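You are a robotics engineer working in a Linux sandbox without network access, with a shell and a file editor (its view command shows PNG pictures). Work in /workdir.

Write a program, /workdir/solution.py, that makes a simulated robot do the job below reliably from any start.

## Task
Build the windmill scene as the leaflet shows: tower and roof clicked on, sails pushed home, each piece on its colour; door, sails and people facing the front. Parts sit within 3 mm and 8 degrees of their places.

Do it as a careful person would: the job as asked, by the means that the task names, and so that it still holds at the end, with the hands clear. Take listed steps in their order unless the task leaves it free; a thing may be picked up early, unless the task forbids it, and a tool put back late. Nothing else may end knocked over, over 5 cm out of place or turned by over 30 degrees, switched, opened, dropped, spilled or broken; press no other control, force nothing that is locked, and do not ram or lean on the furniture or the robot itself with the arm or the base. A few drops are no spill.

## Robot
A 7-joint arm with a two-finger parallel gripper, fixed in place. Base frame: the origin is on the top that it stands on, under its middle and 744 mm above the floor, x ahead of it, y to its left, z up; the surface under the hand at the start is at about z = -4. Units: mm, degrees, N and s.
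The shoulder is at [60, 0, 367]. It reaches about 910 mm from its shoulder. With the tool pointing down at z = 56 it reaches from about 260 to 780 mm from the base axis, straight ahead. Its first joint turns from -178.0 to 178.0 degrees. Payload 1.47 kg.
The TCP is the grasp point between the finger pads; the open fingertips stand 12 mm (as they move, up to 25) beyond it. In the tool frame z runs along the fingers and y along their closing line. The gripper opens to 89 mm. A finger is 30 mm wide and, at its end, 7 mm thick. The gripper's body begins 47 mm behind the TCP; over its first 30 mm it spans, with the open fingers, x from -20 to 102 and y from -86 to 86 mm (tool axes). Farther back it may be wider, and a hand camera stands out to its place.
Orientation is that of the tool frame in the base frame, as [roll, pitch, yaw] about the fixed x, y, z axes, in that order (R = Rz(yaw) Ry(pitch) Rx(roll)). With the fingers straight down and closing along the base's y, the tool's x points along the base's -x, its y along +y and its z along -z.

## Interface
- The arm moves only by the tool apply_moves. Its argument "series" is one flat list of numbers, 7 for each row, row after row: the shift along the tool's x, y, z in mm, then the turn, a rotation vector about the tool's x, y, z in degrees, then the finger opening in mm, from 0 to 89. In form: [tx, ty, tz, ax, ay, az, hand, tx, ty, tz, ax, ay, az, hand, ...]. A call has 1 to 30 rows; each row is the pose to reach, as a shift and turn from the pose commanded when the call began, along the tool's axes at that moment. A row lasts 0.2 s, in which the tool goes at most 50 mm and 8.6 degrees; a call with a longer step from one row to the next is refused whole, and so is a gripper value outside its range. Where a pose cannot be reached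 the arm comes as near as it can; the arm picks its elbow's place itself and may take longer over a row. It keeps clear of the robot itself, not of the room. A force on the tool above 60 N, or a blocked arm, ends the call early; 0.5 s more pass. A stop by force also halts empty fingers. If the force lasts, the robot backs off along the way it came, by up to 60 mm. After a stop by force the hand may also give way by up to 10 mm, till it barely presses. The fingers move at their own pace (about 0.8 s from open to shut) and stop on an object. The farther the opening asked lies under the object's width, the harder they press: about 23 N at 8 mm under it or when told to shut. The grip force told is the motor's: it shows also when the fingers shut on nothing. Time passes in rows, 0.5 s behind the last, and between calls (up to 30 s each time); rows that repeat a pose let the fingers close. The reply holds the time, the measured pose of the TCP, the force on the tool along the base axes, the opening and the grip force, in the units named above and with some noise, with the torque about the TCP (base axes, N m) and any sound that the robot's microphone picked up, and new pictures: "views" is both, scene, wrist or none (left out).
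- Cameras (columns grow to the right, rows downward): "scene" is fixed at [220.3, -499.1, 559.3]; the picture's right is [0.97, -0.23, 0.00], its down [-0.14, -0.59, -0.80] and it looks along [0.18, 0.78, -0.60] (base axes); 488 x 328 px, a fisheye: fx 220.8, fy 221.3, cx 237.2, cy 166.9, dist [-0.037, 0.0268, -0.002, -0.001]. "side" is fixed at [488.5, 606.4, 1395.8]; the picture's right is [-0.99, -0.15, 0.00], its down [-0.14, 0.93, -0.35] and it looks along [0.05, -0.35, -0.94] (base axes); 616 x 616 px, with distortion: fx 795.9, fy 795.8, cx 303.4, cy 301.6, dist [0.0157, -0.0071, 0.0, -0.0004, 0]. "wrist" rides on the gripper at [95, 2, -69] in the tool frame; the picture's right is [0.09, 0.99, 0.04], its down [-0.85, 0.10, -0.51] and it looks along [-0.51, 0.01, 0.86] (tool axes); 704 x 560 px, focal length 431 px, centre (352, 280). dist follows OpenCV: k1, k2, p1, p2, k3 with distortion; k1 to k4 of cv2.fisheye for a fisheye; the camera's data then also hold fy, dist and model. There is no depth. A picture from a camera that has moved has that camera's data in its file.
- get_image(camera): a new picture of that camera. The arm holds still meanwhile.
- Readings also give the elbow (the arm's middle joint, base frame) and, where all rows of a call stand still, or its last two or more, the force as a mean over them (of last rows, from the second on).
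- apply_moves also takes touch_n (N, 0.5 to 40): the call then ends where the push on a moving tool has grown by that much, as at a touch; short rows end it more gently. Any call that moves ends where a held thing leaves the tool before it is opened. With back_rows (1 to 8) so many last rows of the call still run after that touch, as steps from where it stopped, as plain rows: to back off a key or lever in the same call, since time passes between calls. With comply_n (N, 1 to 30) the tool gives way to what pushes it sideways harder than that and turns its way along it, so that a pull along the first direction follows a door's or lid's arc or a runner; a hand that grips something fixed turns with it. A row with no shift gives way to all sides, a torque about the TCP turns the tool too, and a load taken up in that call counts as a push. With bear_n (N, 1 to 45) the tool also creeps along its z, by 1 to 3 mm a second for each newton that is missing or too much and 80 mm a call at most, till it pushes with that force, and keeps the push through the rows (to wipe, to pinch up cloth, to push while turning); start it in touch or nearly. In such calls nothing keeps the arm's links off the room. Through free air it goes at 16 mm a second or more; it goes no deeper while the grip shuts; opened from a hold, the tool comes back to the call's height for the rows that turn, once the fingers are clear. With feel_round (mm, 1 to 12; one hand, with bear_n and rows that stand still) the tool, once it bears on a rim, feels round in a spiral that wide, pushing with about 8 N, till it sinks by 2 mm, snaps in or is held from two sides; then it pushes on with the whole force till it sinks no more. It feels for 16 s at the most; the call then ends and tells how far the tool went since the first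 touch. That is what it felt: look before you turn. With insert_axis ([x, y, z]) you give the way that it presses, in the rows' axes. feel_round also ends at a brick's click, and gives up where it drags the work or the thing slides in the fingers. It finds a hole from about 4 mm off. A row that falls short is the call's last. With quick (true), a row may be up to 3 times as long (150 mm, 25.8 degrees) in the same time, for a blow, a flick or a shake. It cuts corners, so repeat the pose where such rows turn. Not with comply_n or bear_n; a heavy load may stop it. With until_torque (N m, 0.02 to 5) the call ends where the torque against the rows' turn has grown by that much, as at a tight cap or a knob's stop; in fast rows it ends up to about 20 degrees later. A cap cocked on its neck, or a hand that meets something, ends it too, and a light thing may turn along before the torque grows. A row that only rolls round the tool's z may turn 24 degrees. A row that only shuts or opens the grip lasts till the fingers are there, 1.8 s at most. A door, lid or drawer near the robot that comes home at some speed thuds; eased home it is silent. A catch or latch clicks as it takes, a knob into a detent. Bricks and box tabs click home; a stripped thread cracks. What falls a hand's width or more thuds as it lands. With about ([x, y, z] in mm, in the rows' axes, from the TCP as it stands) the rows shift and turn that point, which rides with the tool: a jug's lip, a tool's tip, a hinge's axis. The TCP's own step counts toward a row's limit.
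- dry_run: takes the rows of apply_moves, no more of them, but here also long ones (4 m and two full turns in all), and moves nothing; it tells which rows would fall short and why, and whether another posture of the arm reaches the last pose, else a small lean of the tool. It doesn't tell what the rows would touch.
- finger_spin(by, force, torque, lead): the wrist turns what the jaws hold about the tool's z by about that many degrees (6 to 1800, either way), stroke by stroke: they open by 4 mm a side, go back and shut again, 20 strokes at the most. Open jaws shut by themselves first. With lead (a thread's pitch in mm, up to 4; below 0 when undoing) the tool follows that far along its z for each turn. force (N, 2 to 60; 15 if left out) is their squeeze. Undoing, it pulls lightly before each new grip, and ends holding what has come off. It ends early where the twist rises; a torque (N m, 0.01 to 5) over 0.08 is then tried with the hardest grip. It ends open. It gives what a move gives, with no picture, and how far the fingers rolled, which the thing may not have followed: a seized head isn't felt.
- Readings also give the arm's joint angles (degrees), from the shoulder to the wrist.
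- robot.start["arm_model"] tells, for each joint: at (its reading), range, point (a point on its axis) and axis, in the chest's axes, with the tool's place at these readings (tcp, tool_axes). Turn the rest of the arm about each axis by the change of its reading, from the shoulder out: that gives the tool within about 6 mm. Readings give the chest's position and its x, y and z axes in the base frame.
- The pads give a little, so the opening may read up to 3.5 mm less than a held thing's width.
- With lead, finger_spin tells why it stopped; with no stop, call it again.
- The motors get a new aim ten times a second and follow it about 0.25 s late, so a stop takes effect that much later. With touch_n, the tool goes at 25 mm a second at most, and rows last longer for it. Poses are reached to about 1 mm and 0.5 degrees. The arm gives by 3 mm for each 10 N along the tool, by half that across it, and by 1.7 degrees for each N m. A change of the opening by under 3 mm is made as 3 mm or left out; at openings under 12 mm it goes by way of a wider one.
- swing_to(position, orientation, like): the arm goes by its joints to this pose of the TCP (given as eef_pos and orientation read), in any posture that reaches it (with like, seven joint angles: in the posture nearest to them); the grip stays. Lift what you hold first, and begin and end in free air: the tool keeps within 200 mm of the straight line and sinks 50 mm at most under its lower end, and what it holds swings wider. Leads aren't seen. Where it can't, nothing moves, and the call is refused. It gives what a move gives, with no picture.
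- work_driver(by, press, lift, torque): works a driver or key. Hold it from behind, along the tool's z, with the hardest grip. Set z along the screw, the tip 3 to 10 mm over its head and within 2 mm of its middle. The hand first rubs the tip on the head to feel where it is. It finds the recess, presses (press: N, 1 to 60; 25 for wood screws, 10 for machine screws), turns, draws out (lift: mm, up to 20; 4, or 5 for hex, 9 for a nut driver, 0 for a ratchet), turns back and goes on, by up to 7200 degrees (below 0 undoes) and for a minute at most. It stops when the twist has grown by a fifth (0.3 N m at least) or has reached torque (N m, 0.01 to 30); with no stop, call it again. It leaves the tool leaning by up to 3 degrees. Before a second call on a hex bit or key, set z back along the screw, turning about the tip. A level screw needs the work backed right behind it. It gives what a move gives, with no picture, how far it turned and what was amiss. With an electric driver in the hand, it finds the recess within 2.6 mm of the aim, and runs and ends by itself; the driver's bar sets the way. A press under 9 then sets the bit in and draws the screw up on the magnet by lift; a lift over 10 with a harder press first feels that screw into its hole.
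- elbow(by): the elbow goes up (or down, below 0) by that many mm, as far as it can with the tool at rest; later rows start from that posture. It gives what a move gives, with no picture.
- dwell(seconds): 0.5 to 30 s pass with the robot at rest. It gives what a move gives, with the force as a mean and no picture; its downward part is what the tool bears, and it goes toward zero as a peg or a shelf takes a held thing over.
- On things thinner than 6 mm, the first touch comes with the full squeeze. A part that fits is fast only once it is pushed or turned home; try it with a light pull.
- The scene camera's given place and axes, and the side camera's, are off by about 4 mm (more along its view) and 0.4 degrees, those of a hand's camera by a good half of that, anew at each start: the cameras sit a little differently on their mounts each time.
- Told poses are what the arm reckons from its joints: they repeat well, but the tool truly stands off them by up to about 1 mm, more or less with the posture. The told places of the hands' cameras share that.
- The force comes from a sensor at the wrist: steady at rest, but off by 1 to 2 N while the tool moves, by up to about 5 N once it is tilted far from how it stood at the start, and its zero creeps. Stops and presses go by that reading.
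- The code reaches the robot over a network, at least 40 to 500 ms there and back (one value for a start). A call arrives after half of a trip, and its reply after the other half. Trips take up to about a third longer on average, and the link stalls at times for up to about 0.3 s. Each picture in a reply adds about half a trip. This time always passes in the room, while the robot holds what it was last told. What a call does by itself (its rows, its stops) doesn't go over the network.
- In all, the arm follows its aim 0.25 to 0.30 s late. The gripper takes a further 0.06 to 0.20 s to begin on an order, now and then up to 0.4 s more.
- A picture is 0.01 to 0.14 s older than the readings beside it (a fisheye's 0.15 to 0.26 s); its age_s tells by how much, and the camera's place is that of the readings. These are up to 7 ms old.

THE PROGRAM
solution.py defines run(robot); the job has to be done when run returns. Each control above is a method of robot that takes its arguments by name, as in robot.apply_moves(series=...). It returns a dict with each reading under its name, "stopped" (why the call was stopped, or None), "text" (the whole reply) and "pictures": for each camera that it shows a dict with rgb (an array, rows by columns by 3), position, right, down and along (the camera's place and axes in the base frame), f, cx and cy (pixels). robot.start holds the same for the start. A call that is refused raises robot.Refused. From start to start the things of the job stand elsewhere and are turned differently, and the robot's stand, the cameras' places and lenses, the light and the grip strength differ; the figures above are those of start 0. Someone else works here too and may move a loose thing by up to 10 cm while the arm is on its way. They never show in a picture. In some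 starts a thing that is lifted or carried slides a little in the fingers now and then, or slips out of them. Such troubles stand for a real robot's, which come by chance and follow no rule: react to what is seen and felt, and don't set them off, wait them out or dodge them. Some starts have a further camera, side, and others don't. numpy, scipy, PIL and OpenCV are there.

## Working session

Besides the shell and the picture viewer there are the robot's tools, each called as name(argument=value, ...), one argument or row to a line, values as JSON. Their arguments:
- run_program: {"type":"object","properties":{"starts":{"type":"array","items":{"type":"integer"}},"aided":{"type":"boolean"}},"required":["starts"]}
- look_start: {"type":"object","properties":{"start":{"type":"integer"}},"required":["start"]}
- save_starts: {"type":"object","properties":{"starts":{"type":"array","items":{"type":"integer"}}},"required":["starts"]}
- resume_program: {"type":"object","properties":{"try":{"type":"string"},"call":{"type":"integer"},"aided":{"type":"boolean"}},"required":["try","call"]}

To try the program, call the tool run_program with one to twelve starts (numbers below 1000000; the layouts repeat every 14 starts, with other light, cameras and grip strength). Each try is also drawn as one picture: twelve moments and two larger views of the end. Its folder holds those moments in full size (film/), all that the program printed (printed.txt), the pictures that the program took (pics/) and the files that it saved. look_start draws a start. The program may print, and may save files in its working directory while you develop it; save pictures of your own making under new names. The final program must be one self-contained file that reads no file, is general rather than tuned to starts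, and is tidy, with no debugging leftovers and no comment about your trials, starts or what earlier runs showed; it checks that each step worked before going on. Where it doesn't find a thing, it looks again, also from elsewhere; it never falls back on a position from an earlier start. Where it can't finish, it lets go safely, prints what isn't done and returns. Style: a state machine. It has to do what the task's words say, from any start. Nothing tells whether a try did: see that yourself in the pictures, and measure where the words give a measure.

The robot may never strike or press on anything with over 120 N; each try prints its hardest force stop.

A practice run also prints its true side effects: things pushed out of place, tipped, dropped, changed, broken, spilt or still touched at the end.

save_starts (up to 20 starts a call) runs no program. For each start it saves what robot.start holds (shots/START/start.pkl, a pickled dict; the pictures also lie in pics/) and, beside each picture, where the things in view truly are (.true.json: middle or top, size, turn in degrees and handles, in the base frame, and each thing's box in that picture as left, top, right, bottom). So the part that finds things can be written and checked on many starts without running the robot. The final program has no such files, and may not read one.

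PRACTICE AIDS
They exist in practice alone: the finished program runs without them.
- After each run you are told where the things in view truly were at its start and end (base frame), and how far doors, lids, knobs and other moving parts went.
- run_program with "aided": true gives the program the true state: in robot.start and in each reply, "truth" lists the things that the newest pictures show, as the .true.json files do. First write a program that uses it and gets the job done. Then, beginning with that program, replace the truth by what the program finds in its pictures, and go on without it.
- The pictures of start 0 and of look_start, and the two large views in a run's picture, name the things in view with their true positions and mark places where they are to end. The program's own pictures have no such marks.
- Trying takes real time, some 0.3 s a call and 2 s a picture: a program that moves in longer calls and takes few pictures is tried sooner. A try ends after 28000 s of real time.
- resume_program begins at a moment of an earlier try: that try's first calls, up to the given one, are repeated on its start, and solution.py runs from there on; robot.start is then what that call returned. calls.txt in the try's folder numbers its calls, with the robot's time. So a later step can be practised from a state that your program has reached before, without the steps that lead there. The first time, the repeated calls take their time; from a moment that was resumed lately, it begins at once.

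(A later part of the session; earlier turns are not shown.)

```bash
cd /workdir && cat src/55_grip.py src/60_job.py; cat exp/trace.py
```

```text
# ---------------------------------------------------------------- gripping

STANDOFF = 90           # the length of the straight way to a part or its place, and back
PLAY = 12               # how much wider than a part the fingers open
PITCHES = (-75, -60, -45, -30, -17, -8, 0, 8, 17, 30, 45, 60, 75)

Grip = namedtuple("Grip", "cost pose joints")       # the tool's pose in the part's frame


def pinches(height, pitch, aside, opening):
    """Tool poses all round a part, in which its axis crosses the fingertips' edge at a height, aside from the middle."""
    return shift(height * Z) @ turn(Z, SPINS) @ turn(Y, pitch) @ turn(X, 180) @ shift([-aside, 0, -fingertip(opening)])


def grip_styles(kind):
    """The ways to hold a part, best first: each is a dislike, tool poses all round it, and what is amiss with each."""
    styles, askew = [], abs(wrap(SPINS, 180))
    for (rank, (height, leeway)), pitch in product(enumerate(kind.holds), PITCHES):
        amiss = np.where(askew > leeway, np.inf, 0.3 * askew / leeway * (len(kind.marks) > 0))
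        deepest = 15 * np.sin(np.radians(pitch))
        for aside in [deepest] + [edge for edge in (-9, 0, 9) if abs(edge - deepest) > 4.5]:
            dislike = 1.5 * rank + abs(aside - deepest) / 12 + ((pitch - 3) / 45) ** 2
            styles.append((dislike, pinches(height, pitch, aside, kind.width), amiss))
    return sorted(styles, key=lambda style: style[0])


def choose_grip(arm, scene, part, lift, goal, period, random):
    """The best grip that suits both where a part is and its goal, which may be turned by any number of periods."""
    kind, obstacles = part.kind, scene.obstacles(part)
    itself, best = Obstacles(kind.hull, -np.inf), Grip(np.inf, None, None)
    for dislike, poses, amiss in grip_styles(kind):
        if dislike + 0.5 > best.cost:
            break
        cost = dislike + amiss + crowding(itself.gaps(poses, HAND), 2) + (part.tries > 2) * 2 * random.random(len(SPINS))
        cost[itself.gaps(poses, finger_boxes(kind.width + 6)) < 0.5] = np.inf
        if cost.min() < best.cost:
            putting = arm.appraise(goal @ poses, rotate(goal, STANDOFF * Z), obstacles, kind.width + PLAY)[1]
            cost += np.resize(putting.reshape(-1, period // SPIN_STEP).min(0), len(SPINS))
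        if cost.min() < best.cost:
            joints, taking = arm.appraise(part.pose @ poses, lift, obstacles, kind.width + PLAY)
            cost += taking + (rotate(part.pose @ poses, Y) @ unit(lift) / 0.15) ** 2
            best = min(best, Grip(cost.min(), poses[cost.argmin()], joints[cost.argmin()]), key=lambda grip: grip.cost)
    return best

# ---------------------------------------------------------------- the job

TRIES = 8                               # how often a part is gone for before it is given up
NEAR_ENOUGH, TRUE_ENOUGH = 2.2, 4.5     # how far a seated part may be seen from its place, in mm and degrees
LIGHT_TOUCH, HARDEST_PRESS = 3, 50      # in N
NUDGES = np.vstack([np.zeros((3, 3)), 1.2 * heading(np.arange(0, 360, 60)), 2.3 * heading(np.arange(30, 390, 40))])


class State(Enum):
    MAP = auto()        # survey the table and measure the hill
    CHOOSE = auto()     # take up the next part in the leaflet's order
    SEARCH = auto()     # find what is not where it was
    INSPECT = auto()    # look closely at how the part stands
    PICK = auto()
    PARK = auto()       # stand it on the table, to be gripped anew
    SEAT = auto()
    CHECK = auto()      # look closely at how it sits
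    PRESS = auto()
    REVIEW = auto()     # look over the whole scene
    RECOVER = auto()
    FINISH = auto()
    DONE = auto()


class Builder:
    """The state machine.  Each state is the method of its name, and gives the next state."""

    def __init__(self, robot):
        self.arm, self.scene = Arm(robot), Scene(Camera(robot.start))
        self.eye = Eye(self.arm, self.scene)
        self.random = np.random.default_rng(0)
        self.part = self.way_out = self.parking = None
        self.visits = Counter()

    def run(self):
        state = State.MAP
        while state is not State.DONE:
            self.visits[state] += 1
            try:
                state = getattr(self, state.name.lower())()
            except Setback as setback:
                print(f"{state.name.lower()}: {setback}")
                state = State.RECOVER if self.visits[State.RECOVER] < 40 else State.FINISH

    def map(self):
        arm, scene, start = self.arm, self.scene, origin(pose_in(self.arm.robot.start))
        if self.visits[State.MAP] > 3:
            return State.FINISH
        outward = (origin(arm.pose) - arm.chain.shoulder) * [1, 1, 0]
        arm.move_by((400 - arm.pose[2, 3]) * Z - unit(outward) * max(0, norm(outward) - 380))
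        views = self.eye.survey(13 * (self.visits[State.MAP] - 1))
        scene.camera.balance(views, start)
        scene.hill.pose = scene.find_hill(views)
        if scene.measure_hill(views, (16, 8, 4, 2)) < FOUND:
            scene.hill.pose = None
            raise Setback("the hill was not found")
        scene.map_table(views)
        scene.lay_out_parts()
        for part in scene.parts:
            scene.search(part, views)
        scene.map_clutter(views)
        close = []
        for outlook in (OVERHEAD, ACROSS, ACROSS, DETAIL, DETAIL):
            close += self.eye.look(scene.hill.middle, scene.hill, outlook, close)
        scene.measure_hill(close, (10, 5, 3, 2))
        scene.lay_out_parts()
        return State.CHOOSE

    def choose(self):
        if not self.scene.parts:
            return State.MAP
        wanted = [part for part in self.scene.parts if not part.done and part.tries < TRIES
                  and (part.host.done or part.host is self.scene.hill)]
        if not wanted:
            return State.REVIEW
        self.part = wanted[0]
        self.part.tries += 1
        if self.part.pose is None or any(part.last_place is not None for part in (self.scene.hill, *wanted)):
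            return State.SEARCH
        return State.CHECK if self.part.seated else State.INSPECT

    def search(self):
        scene, hill = self.scene, self.scene.hill
        views = self.eye.survey(self.random.uniform(-15, 15))
        if hill.last_place is not None:
            scene.move(hill, scene.find_hill(views))
            scene.refit(hill, views)
            hill.last_place = None
        for part in scene.parts:
            if part.pose is None and not scene.search(part, views):
                place, close = hill.middle if part.last_place is None else part.last_place, []
                for outlook in (OVERHEAD, OVERHEAD, ACROSS, ACROSS):
                    close += self.eye.look(np.r_[place[:2], scene.ground(place)], part, outlook, close)
                scene.search(part, close)
            part.last_place = None
        scene.map_clutter(views)
        return State.CHOOSE

    def inspect(self):
        scene, part, views = self.scene, self.part, []
        standing = tilt_of(part.pose) < 15
        side = bearing(rotate(part.pose, -Y if standing else Z)) if part.kind.marks else None
        for _ in range(2):
            views += self.look_at(part, views, None if views else side)
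        if not scene.search(part, views):
            part.lose()
            return State.CHOOSE
        part.front_seen = not part.kind.marks
        for _ in range(4 if part.kind.marks and tilt_of(part.pose) < 15 else 0):
            side = yaw_of(part.pose) - 90 if scene.find_front(part, views) else None
            part.front_seen = side is not None
            if part.front_seen and any(abs(wrap(bearing(origin(view.pose) - part.middle) - side)) < 55 for view in views):
                break
            views += self.look_at(part, views, side)
        return State.PICK

    def look_at(self, part, earlier, side):
        views = self.eye.look(part.middle, part, CLOSE, earlier, side)
        if part.pose is None:
            raise Setback(f"the {part.name} is no longer where it was")
        return views

    def pick(self):
        arm, scene, part, kind = self.arm, self.scene, self.part, self.part.kind
        lift = rotate(scene.goal(part), STANDOFF * Z) if part.seated else STANDOFF * Z
        grip, after = self.plan_pick(lift)
        arm.set_fingers(min(arm.opening, kind.width + PLAY))
        self.come_to(shift(lift) @ part.pose @ grip.pose, grip.joints)
        arm.set_fingers(kind.width + PLAY)
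        self.confirm_place(self.eye.snap())
        arm.reach(shift(0.85 * lift) @ part.pose @ grip.pose)
        arm.feel_to(part.pose @ grip.pose)
        arm.reach(part.pose @ grip.pose)
        arm.set_fingers(0)
        if abs(arm.width + 1 - kind.width) > 7:
            raise Setback(f"the fingers did not close on the {part.name}")
        held = inverse(arm.pose) @ part.pose
        arm.load = Load(shift(-carry(held, kind.middle)[1] * Y) @ held, kind.boxes, arm.width)
        part.lose()
        arm.move_by(0.3 * lift, CAREFUL)
        self.withdraw()
        return after

    def plan_pick(self, lift):
        """A grip for the part, and whether it goes straight to its seat with it or is first stood on the table."""
        scene, part = self.scene, self.part
        direct = Grip(np.inf, None, None)
        if part.front_seen:
            direct = choose_grip(self.arm, scene, part, lift, scene.goal(part), part.kind.period, self.random)
        if direct.cost < (np.inf if part.tries > 1 else 12):
            return direct, State.SEAT
        self.parking = shift(scene.parking_place(part.middle))
        detour = choose_grip(self.arm, scene, part, lift, self.parking, ROUND, self.random)
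        if min(direct.cost, detour.cost) == np.inf:
            raise Setback(f"there is no room to grip the {part.name}")
        return (direct, State.SEAT) if direct.cost < detour.cost + 4 else (detour, State.PARK)

    def confirm_place(self, view):
        """A last look before gripping."""
        part = self.part
        if part.pose is not None:
            pose, quality = sight(part.shape, self.scene.unhidden([view], part, part.middle), part.pose,
                                  shift(part.middle), [2, 2, FIXED, FIXED, FIXED, FIXED], (8, 4, 2))
            if quality > CONFIRMED and norm(origin(pose) - origin(part.pose)) < 3.5:
                part.pose = pose
                return
        raise Setback(f"the {part.name} is no longer where it was")

    def come_to(self, standoff, joints):
        if not self.arm.travel(standoff, joints, self.scene.obstacles()):
            raise Setback("there is no clear way for the arm")
        self.way_out = standoff

    def bring_over(self, goals, dislike=0):
        """Carries the held part to the standoff of the handiest of some goals, and gives that one."""
        arm, lift = self.arm, rotate(goals[0], STANDOFF * Z)
        tools = goals @ inverse(arm.load.pose)
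        joints, cost = arm.appraise(tools, lift, self.scene.obstacles(), self.part.kind.width + PLAY)
        best = np.argmin(cost + dislike)
        if cost[best] == np.inf:
            raise Setback(f"the {self.part.name} can't be put down as it is held")
        self.come_to(shift(lift) @ tools[best], joints[best])
        return goals[best]

    def measure_load(self, view, spread):
        """Finds how the part sits in the fingers.  The spread goes across the pads, between them and along its axis."""
        kind, load = self.part.kind, self.arm.load
        pose = view.tool @ load.pose
        pinch = pose @ shift(kind.holds[0][0] * Z) @ turn(Z, bearing(load.pose[1, :3]) + 90)
        found = sight(kind.shape, [view], pose, pinch, spread, (8, 4, 2))
        if found.quality < FOUND:
            slipped = twisted(pose, lattice((-6, 6, 3), (0, 0, 1), (-15, 3, 3), (0, 0, 1), (-30, 30, 6), (0, 0, 1)), pinch)
            guess = slipped[resemblance(kind.shape, [view], slipped).argmax()]
            found = max(found, sight(kind.shape, [view], guess, pinch, [3, 1, 3, 1, 4, 4], (12, 8, 4, 2)), key=quality_of)
        if found.quality > CONFIRMED:
            self.arm.load = load._replace(pose=inverse(view.tool) @ found.pose)

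    def park(self):
        arm, scene, part = self.arm, self.scene, self.part
        self.measure_load(self.eye.snap(), [1, 1, 2, 0.5, 3, 3])
        place, self.parking = shift(scene.parking_place(origin(arm.pose))) if self.parking is None else self.parking, None
        goal = self.bring_over(place @ turn(Z, yaw_of(scene.hill.pose) + SPINS), abs(wrap(SPINS)) / 90)
        arm.reach(shift(20 * Z) @ goal @ inverse(arm.load.pose))
        arm.move_by(-12 * Z, CAREFUL, touch=LIGHT_TOUCH) and arm.move_by(-20 * Z, CREEP, touch=LIGHT_TOUCH)
        self.let_go()
        return State.CHOOSE

    def let_go(self):
        arm, part = self.arm, self.part
        part.pose, part.last_place, arm.load = arm.pose @ arm.load.pose, None, None
        arm.set_fingers(part.kind.width + PLAY)
        self.withdraw()

    def withdraw(self):
        if self.way_out is not None:
            self.arm.slide(self.way_out) or self.arm.slide(self.way_out)
            self.way_out = None

    def seat(self):
        arm, scene, part, kind = self.arm, self.scene, self.part, self.part.kind
        self.bring_over(part.alike(scene.goal(part)))
        views = self.take_aim([], [FIXED, 1, 2, FIXED, 2, 2])
        arm.reach(self.aim(kind.sunk + 14))
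        views = self.take_aim(views, [FIXED, 1, 2, FIXED, 2, 2])
        for number, nudge in enumerate(NUDGES):
            arm.reach(self.aim(kind.sunk + 4, nudge), CAREFUL)
            axis, free_force = rotate(scene.goal(part), Z), arm.force
            arm.move_by(-(kind.sunk + 9) * axis, CREEP, touch=LIGHT_TOUCH)
            short = (origin(arm.pose) - origin(self.aim(0))) @ axis
            if short < 4:
                break
            if number < 2:
                arm.load = arm.load._replace(pose=arm.load.pose @ shift(np.clip(kind.sunk - short, -3, 3) * Z))
                self.take_aim(views[1:], [2, 1, FIXED, FIXED, 2, 2])
            arm.move_by((kind.sunk + 4 - min(short, kind.sunk)) * axis, CAREFUL)
        else:
            raise Setback(f"the {part.name} does not go in")
        part.seated, part.clicked = True, "snap" in arm.heard
        for _ in range(2):
            arm.move_by(arm.give_way(axis, free_force), rest=2)
        self.let_go()
        return State.CHECK

    def aim(self, clearance, nudge=0):
        """The tool's pose that holds the part so far short of its place."""
        arm = self.arm
        return self.scene.goal(self.part, arm.pose @ arm.load.pose) @ shift(clearance * Z + nudge) @ inverse(arm.load.pose)

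    def take_aim(self, earlier, spread):
        """Measures the held part and its seat in a new picture.  Gives the views of the seat."""
        view = self.eye.snap()
        self.measure_load(view, spread)
        views = earlier + [view.behind([(self.part.kind.shape, view.tool @ self.arm.load.pose)])]
        self.confirm_host(self.part.host, views)
        return views

    def confirm_host(self, host, views):
        if not self.scene.refit(host, views):
            self.scene.hill.last_place = self.scene.hill.middle
            raise Setback("the hill is no longer where it was")

    def check(self):
        part, views = self.part, []
        front = yaw_of(self.scene.hill.pose) - 90
        for _ in range(2):
            views += self.look_at(part, views, None if part.kind.period == ROUND else front)
        self.confirm_host(part.host, views)
        if not self.scene.measure_seated(part, views):
            part.lose()
            raise Setback(f"the {part.name} is not in its place")
        if not self.scene.sits_well(part, NEAR_ENOUGH, TRUE_ENOUGH) and not part.clicked and part.tries < TRIES:
            part.tries, part.front_seen = part.tries + 1, True
            return State.PICK
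        if part.kind.press and not part.clicked:
            return State.PRESS
        part.done = True
        return State.CHOOSE

    def press(self):
        arm, part = self.arm, self.part
        height, opening = part.kind.press
        pitches = np.repeat(PITCHES[3:-3], len(SPINS))
        tools = upright(part.pose) @ np.vstack([pinches(height, pitch, 13 * np.sign(pitch), opening) for pitch in PITCHES[3:-3]])
        joints, cost = arm.appraise(tools, 50 * Z, self.scene.obstacles(part), opening)
        best = np.argmin(cost + abs(pitches) / 2 + abs(joints - arm.joints).max(1) / 150)
        if cost[best] == np.inf:
            raise Setback(f"there is no room to press the {part.name}")
        arm.set_fingers(opening)
        self.come_to(shift(50 * Z) @ tools[best], joints[best])
        self.confirm_host(part, [self.eye.snap()])
        arm.reach(shift(12 * Z) @ tools[best])
        free_force = arm.force
        arm.move_by(-24 * Z, CREEP, touch=LIGHT_TOUCH)
        for _ in range(22):
            arm.move_by(arm.give_way(Z, free_force) - 2 * Z, rest=1)
            part.clicked = "snap" in arm.heard
            if part.clicked or arm.stopped or (arm.force - free_force)[2] > HARDEST_PRESS:
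                break
        self.withdraw()
        if not part.clicked:
            raise Setback(f"the {part.name} did not click")
        return State.CHECK

    def review(self):
        scene, views = self.scene, []
        front = yaw_of(scene.hill.pose) - 90
        for outlook, side in ((ACROSS, front - 40), (ACROSS, front + 40), (OVERHEAD, front), (ACROSS, front + 180)):
            views += self.eye.look(scene.hill.middle + 50 * Z, scene.hill, outlook, views, side)
        self.confirm_host(scene.hill, views)
        for part in scene.parts:
            if part.done and not (scene.measure_seated(part, views) and scene.sits_well(part, 3, 6)):
                part.done = self.visits[State.REVIEW] > 2
        again = any(not part.done and part.tries < TRIES for part in scene.parts) and self.visits[State.REVIEW] < 3
        return State.CHOOSE if again else State.FINISH

    def recover(self):
        arm = self.arm
        if arm.load and not arm.holds():
            arm.load, self.part.last_place = None, origin(arm.pose)
        if not arm.load and arm.opening == 0:
            arm.set_fingers(self.part.kind.width + PLAY)
        self.withdraw()
        return State.PARK if arm.load else State.CHOOSE

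    def finish(self):
        arm = self.arm
        try:
            if arm.load:
                arm.move_by((self.scene.table - arm.pose[2, 3]) * Z, CAREFUL, touch=LIGHT_TOUCH)
                self.way_out = shift(STANDOFF * Z) @ arm.pose
                self.let_go()
            joints = np.array([arm.joints[0], -30, 0, 110, 0, 70, 0])
            arm.travel(arm.chain.poses(joints[None])[0], joints, self.scene.obstacles())
        except Setback as setback:
            print(f"finish: {setback}")
        undone = [part.name for part in self.scene.parts or [self.scene.hill] if not part.done]
        print(f"Not done: {', '.join(undone)}." if undone else "The scene is built.")
        return State.DONE


def run(robot):
    Builder(robot).run()

# ---------------------------------------------------------------- development trace (not part of the final program)
import sys, time, pickle, os, traceback
def run(robot):
    sys.stdout=open('log.txt','w',buffering=1); t0=time.time(); cv2.setNumThreads(1)
    np.set_printoptions(suppress=True,precision=1,linewidth=220)
    G=globals(); T={}; N=[0,0]; vf=open('views.pkl','wb')
    def note(r):
        for t in r.get('truth') or []:
            if 'centre' in t and any(w in t['name'] for w in ('figure','mill ','sail c','clay','hill')):
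                if 'cypress' in t['name']:
                    T['cyp']=[u for u in r['truth'] if 'cypress' in u['name']]
                else: T[t['name']]=[t]
    def truth(part,pose):
        key={'sails':'sail c'}.get(part.name,part.name.replace('left ','').replace('right ',''))
        c=[t for l in T.values() for t in l if key in t['name']]
        if not c or pose is None: return ''
        h=part.kind.hull; mid=carry(pose,(h.max(0)+h.min(0))/2); t=min(c,key=lambda t:norm(mid-t['centre']))
        return ' ERR %s yaw %.1f tilt %.1f/%s'%(mid-t['centre'],wrap(yaw_of(pose)-t['yaw'],part.kind.period) if part.kind.period>15 else 0,tilt_of(pose),t['tilt'])
    class Proxy:
        Refused=robot.Refused; start=robot.start
        def __getattr__(s,name):
            def call(**k):
                r=getattr(robot,name)(**k); N[0]+=1
                if name=='get_image':
                    note(r); p=dict(r['pictures']['wrist']); p['jpg']=cv2.imencode('.png',p.pop('rgb'),[cv2.IMWRITE_PNG_COMPRESSION,1])[1]; S=B.scene
                    p.update(n=N[1],w=B.arm.width,truth=r.get('truth'),fix=S.camera.fix,gain=S.camera.gain,mount=S.camera.mount,scale=S.scale,table=S.table,part=B.part and B.part.name,
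                             load=B.arm.load and B.arm.load.pose,poses={q.name:(q.pose,q.seated) for q in S.known()})
                    pickle.dump(p,vf); vf.flush(); print('  pic',N[1],'call',N[0],np.array(p['position']),'az %.0f el %.0f'%(bearing(-np.array(p['along'])),angle_between(np.array(p['along']),Z)-90)); N[1]+=1
                elif r['stopped'] or r.get('heard') or 'touch_n' in k or (name=='apply_moves' and cur[0] in VERBOSE):
                    print('   ',N[0],name,np.array(k.get('series',[0]*7)[-7:]),'at',r['eef_pos'],'F',r.get('mean force',r['contact_force']),'w',r['grip_width'],(r['stopped'] or '')[:70],r.get('heard') or '')
                if name=='swing_to' and abs(np.subtract(r['joint angles'],k['like'])).max()>12: print('    posture',np.array(r['joint angles']),np.array(k['like']))
                return r
            return call
    VERBOSE=('seat','press'); cur=['']
    def wrapf(owner,name,after):
        f=getattr(owner,name) if owner else G[name]
        def g(*a,**k):
            r=f(*a,**k); after(r,*a); return r
        if owner: setattr(owner,name,g)
        else: G[name]=g
    def d(a,b):
        e=inverse(a)@b; return '%s %s'%(origin(e),turn_of(e))
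    def a_sight(r,shape,views,pose,pivot,*rest):
        who=sys._getframe(2).f_code.co_name
        p=[q for q in (B.part,B.scene.hill,*B.scene.parts) if q and shape in (q.kind.shape,q.kind.seated)][0]
        if who!='fit_loose': print('  ',who,p.name,len(views),'q %.2f'%r.quality,d(pivot,r.pose@inverse(pose)@pivot),truth(p,r.pose))
        else: Q.append(round(float(r.quality),2))
    Q=[]
    def a_search(r,S,p,views):
        print('   search',p.name,len(views),r,Q,p.pose is not None and p.middle,truth(p,p.pose)); Q.clear()
    wrapf(None,'sight',a_sight); wrapf(Scene,'search',a_search)
    wrapf(Scene,'measure_hill',lambda r,S,*a:print('   hill %.2f scale %.3f'%(r,S.scale),origin(S.hill.pose),'%.1f'%yaw_of(S.hill.pose),'fix',d(np.eye(4),S.camera.fix)))
    wrapf(Scene,'sits_well',lambda r,S,p,*a:print('   SITS',p.name,r,d(S.goal(p,p.pose)@shift(p.kind.middle),p.pose@shift(p.kind.middle))))
    def a_grip(r,arm,S,p,*a):
        if r.pose is None: print('   grip none'); return
        pit=np.arcsin(-r.pose[2,0]); tip=carry(r.pose,fingertip(p.kind.width)*Z); x=unit(r.pose[:3,0]*[1,1,0]); aside=-(tip@x)/np.cos(pit)
        print('   grip cost %.1f pitch %.0f aside %.0f h %.0f spin %.0f'%(r.cost,np.degrees(pit),aside,(tip[2]-aside*np.sin(pit))/S.scale,bearing(x)),r.joints)
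    wrapf(None,'choose_grip',a_grip)
    wrapf(Arm,'set_fingers',lambda r,arm,o:o==0 and print('   gripped',arm.width,arm.squeeze,'of %.1f'%B.part.kind.width))
    wrapf(Arm,'travel',lambda r,*a:r or print('   no route'))
    wrapf(Part,'lose',lambda r,p:sys._getframe(2).f_code.co_name!='pick' and print('   LOST',p.name,sys._getframe(2).f_code.co_name))
    for st in State:
        n=st.name.lower()
        if hasattr(Builder,n):
            def g(s,f=getattr(Builder,n),n=n):
                cur[0]=n
                if n!='choose': print('==',n.upper(),s.part and s.part.name,'call',N[0],'t %.0f cpu %.0f'%(time.time()-t0,time.process_time()))
                try: return f(s)
                except Setback as e: print('SETBACK',end=' '); raise
            setattr(Builder,n,g)
    note(robot.start); B=Builder(Proxy())
    try: B.run()
    except Exception: print('CRASH',traceback.format_exc())
    print('END calls',N,'t %.0f cpu %.0f'%(time.time()-t0,time.process_time()))
```

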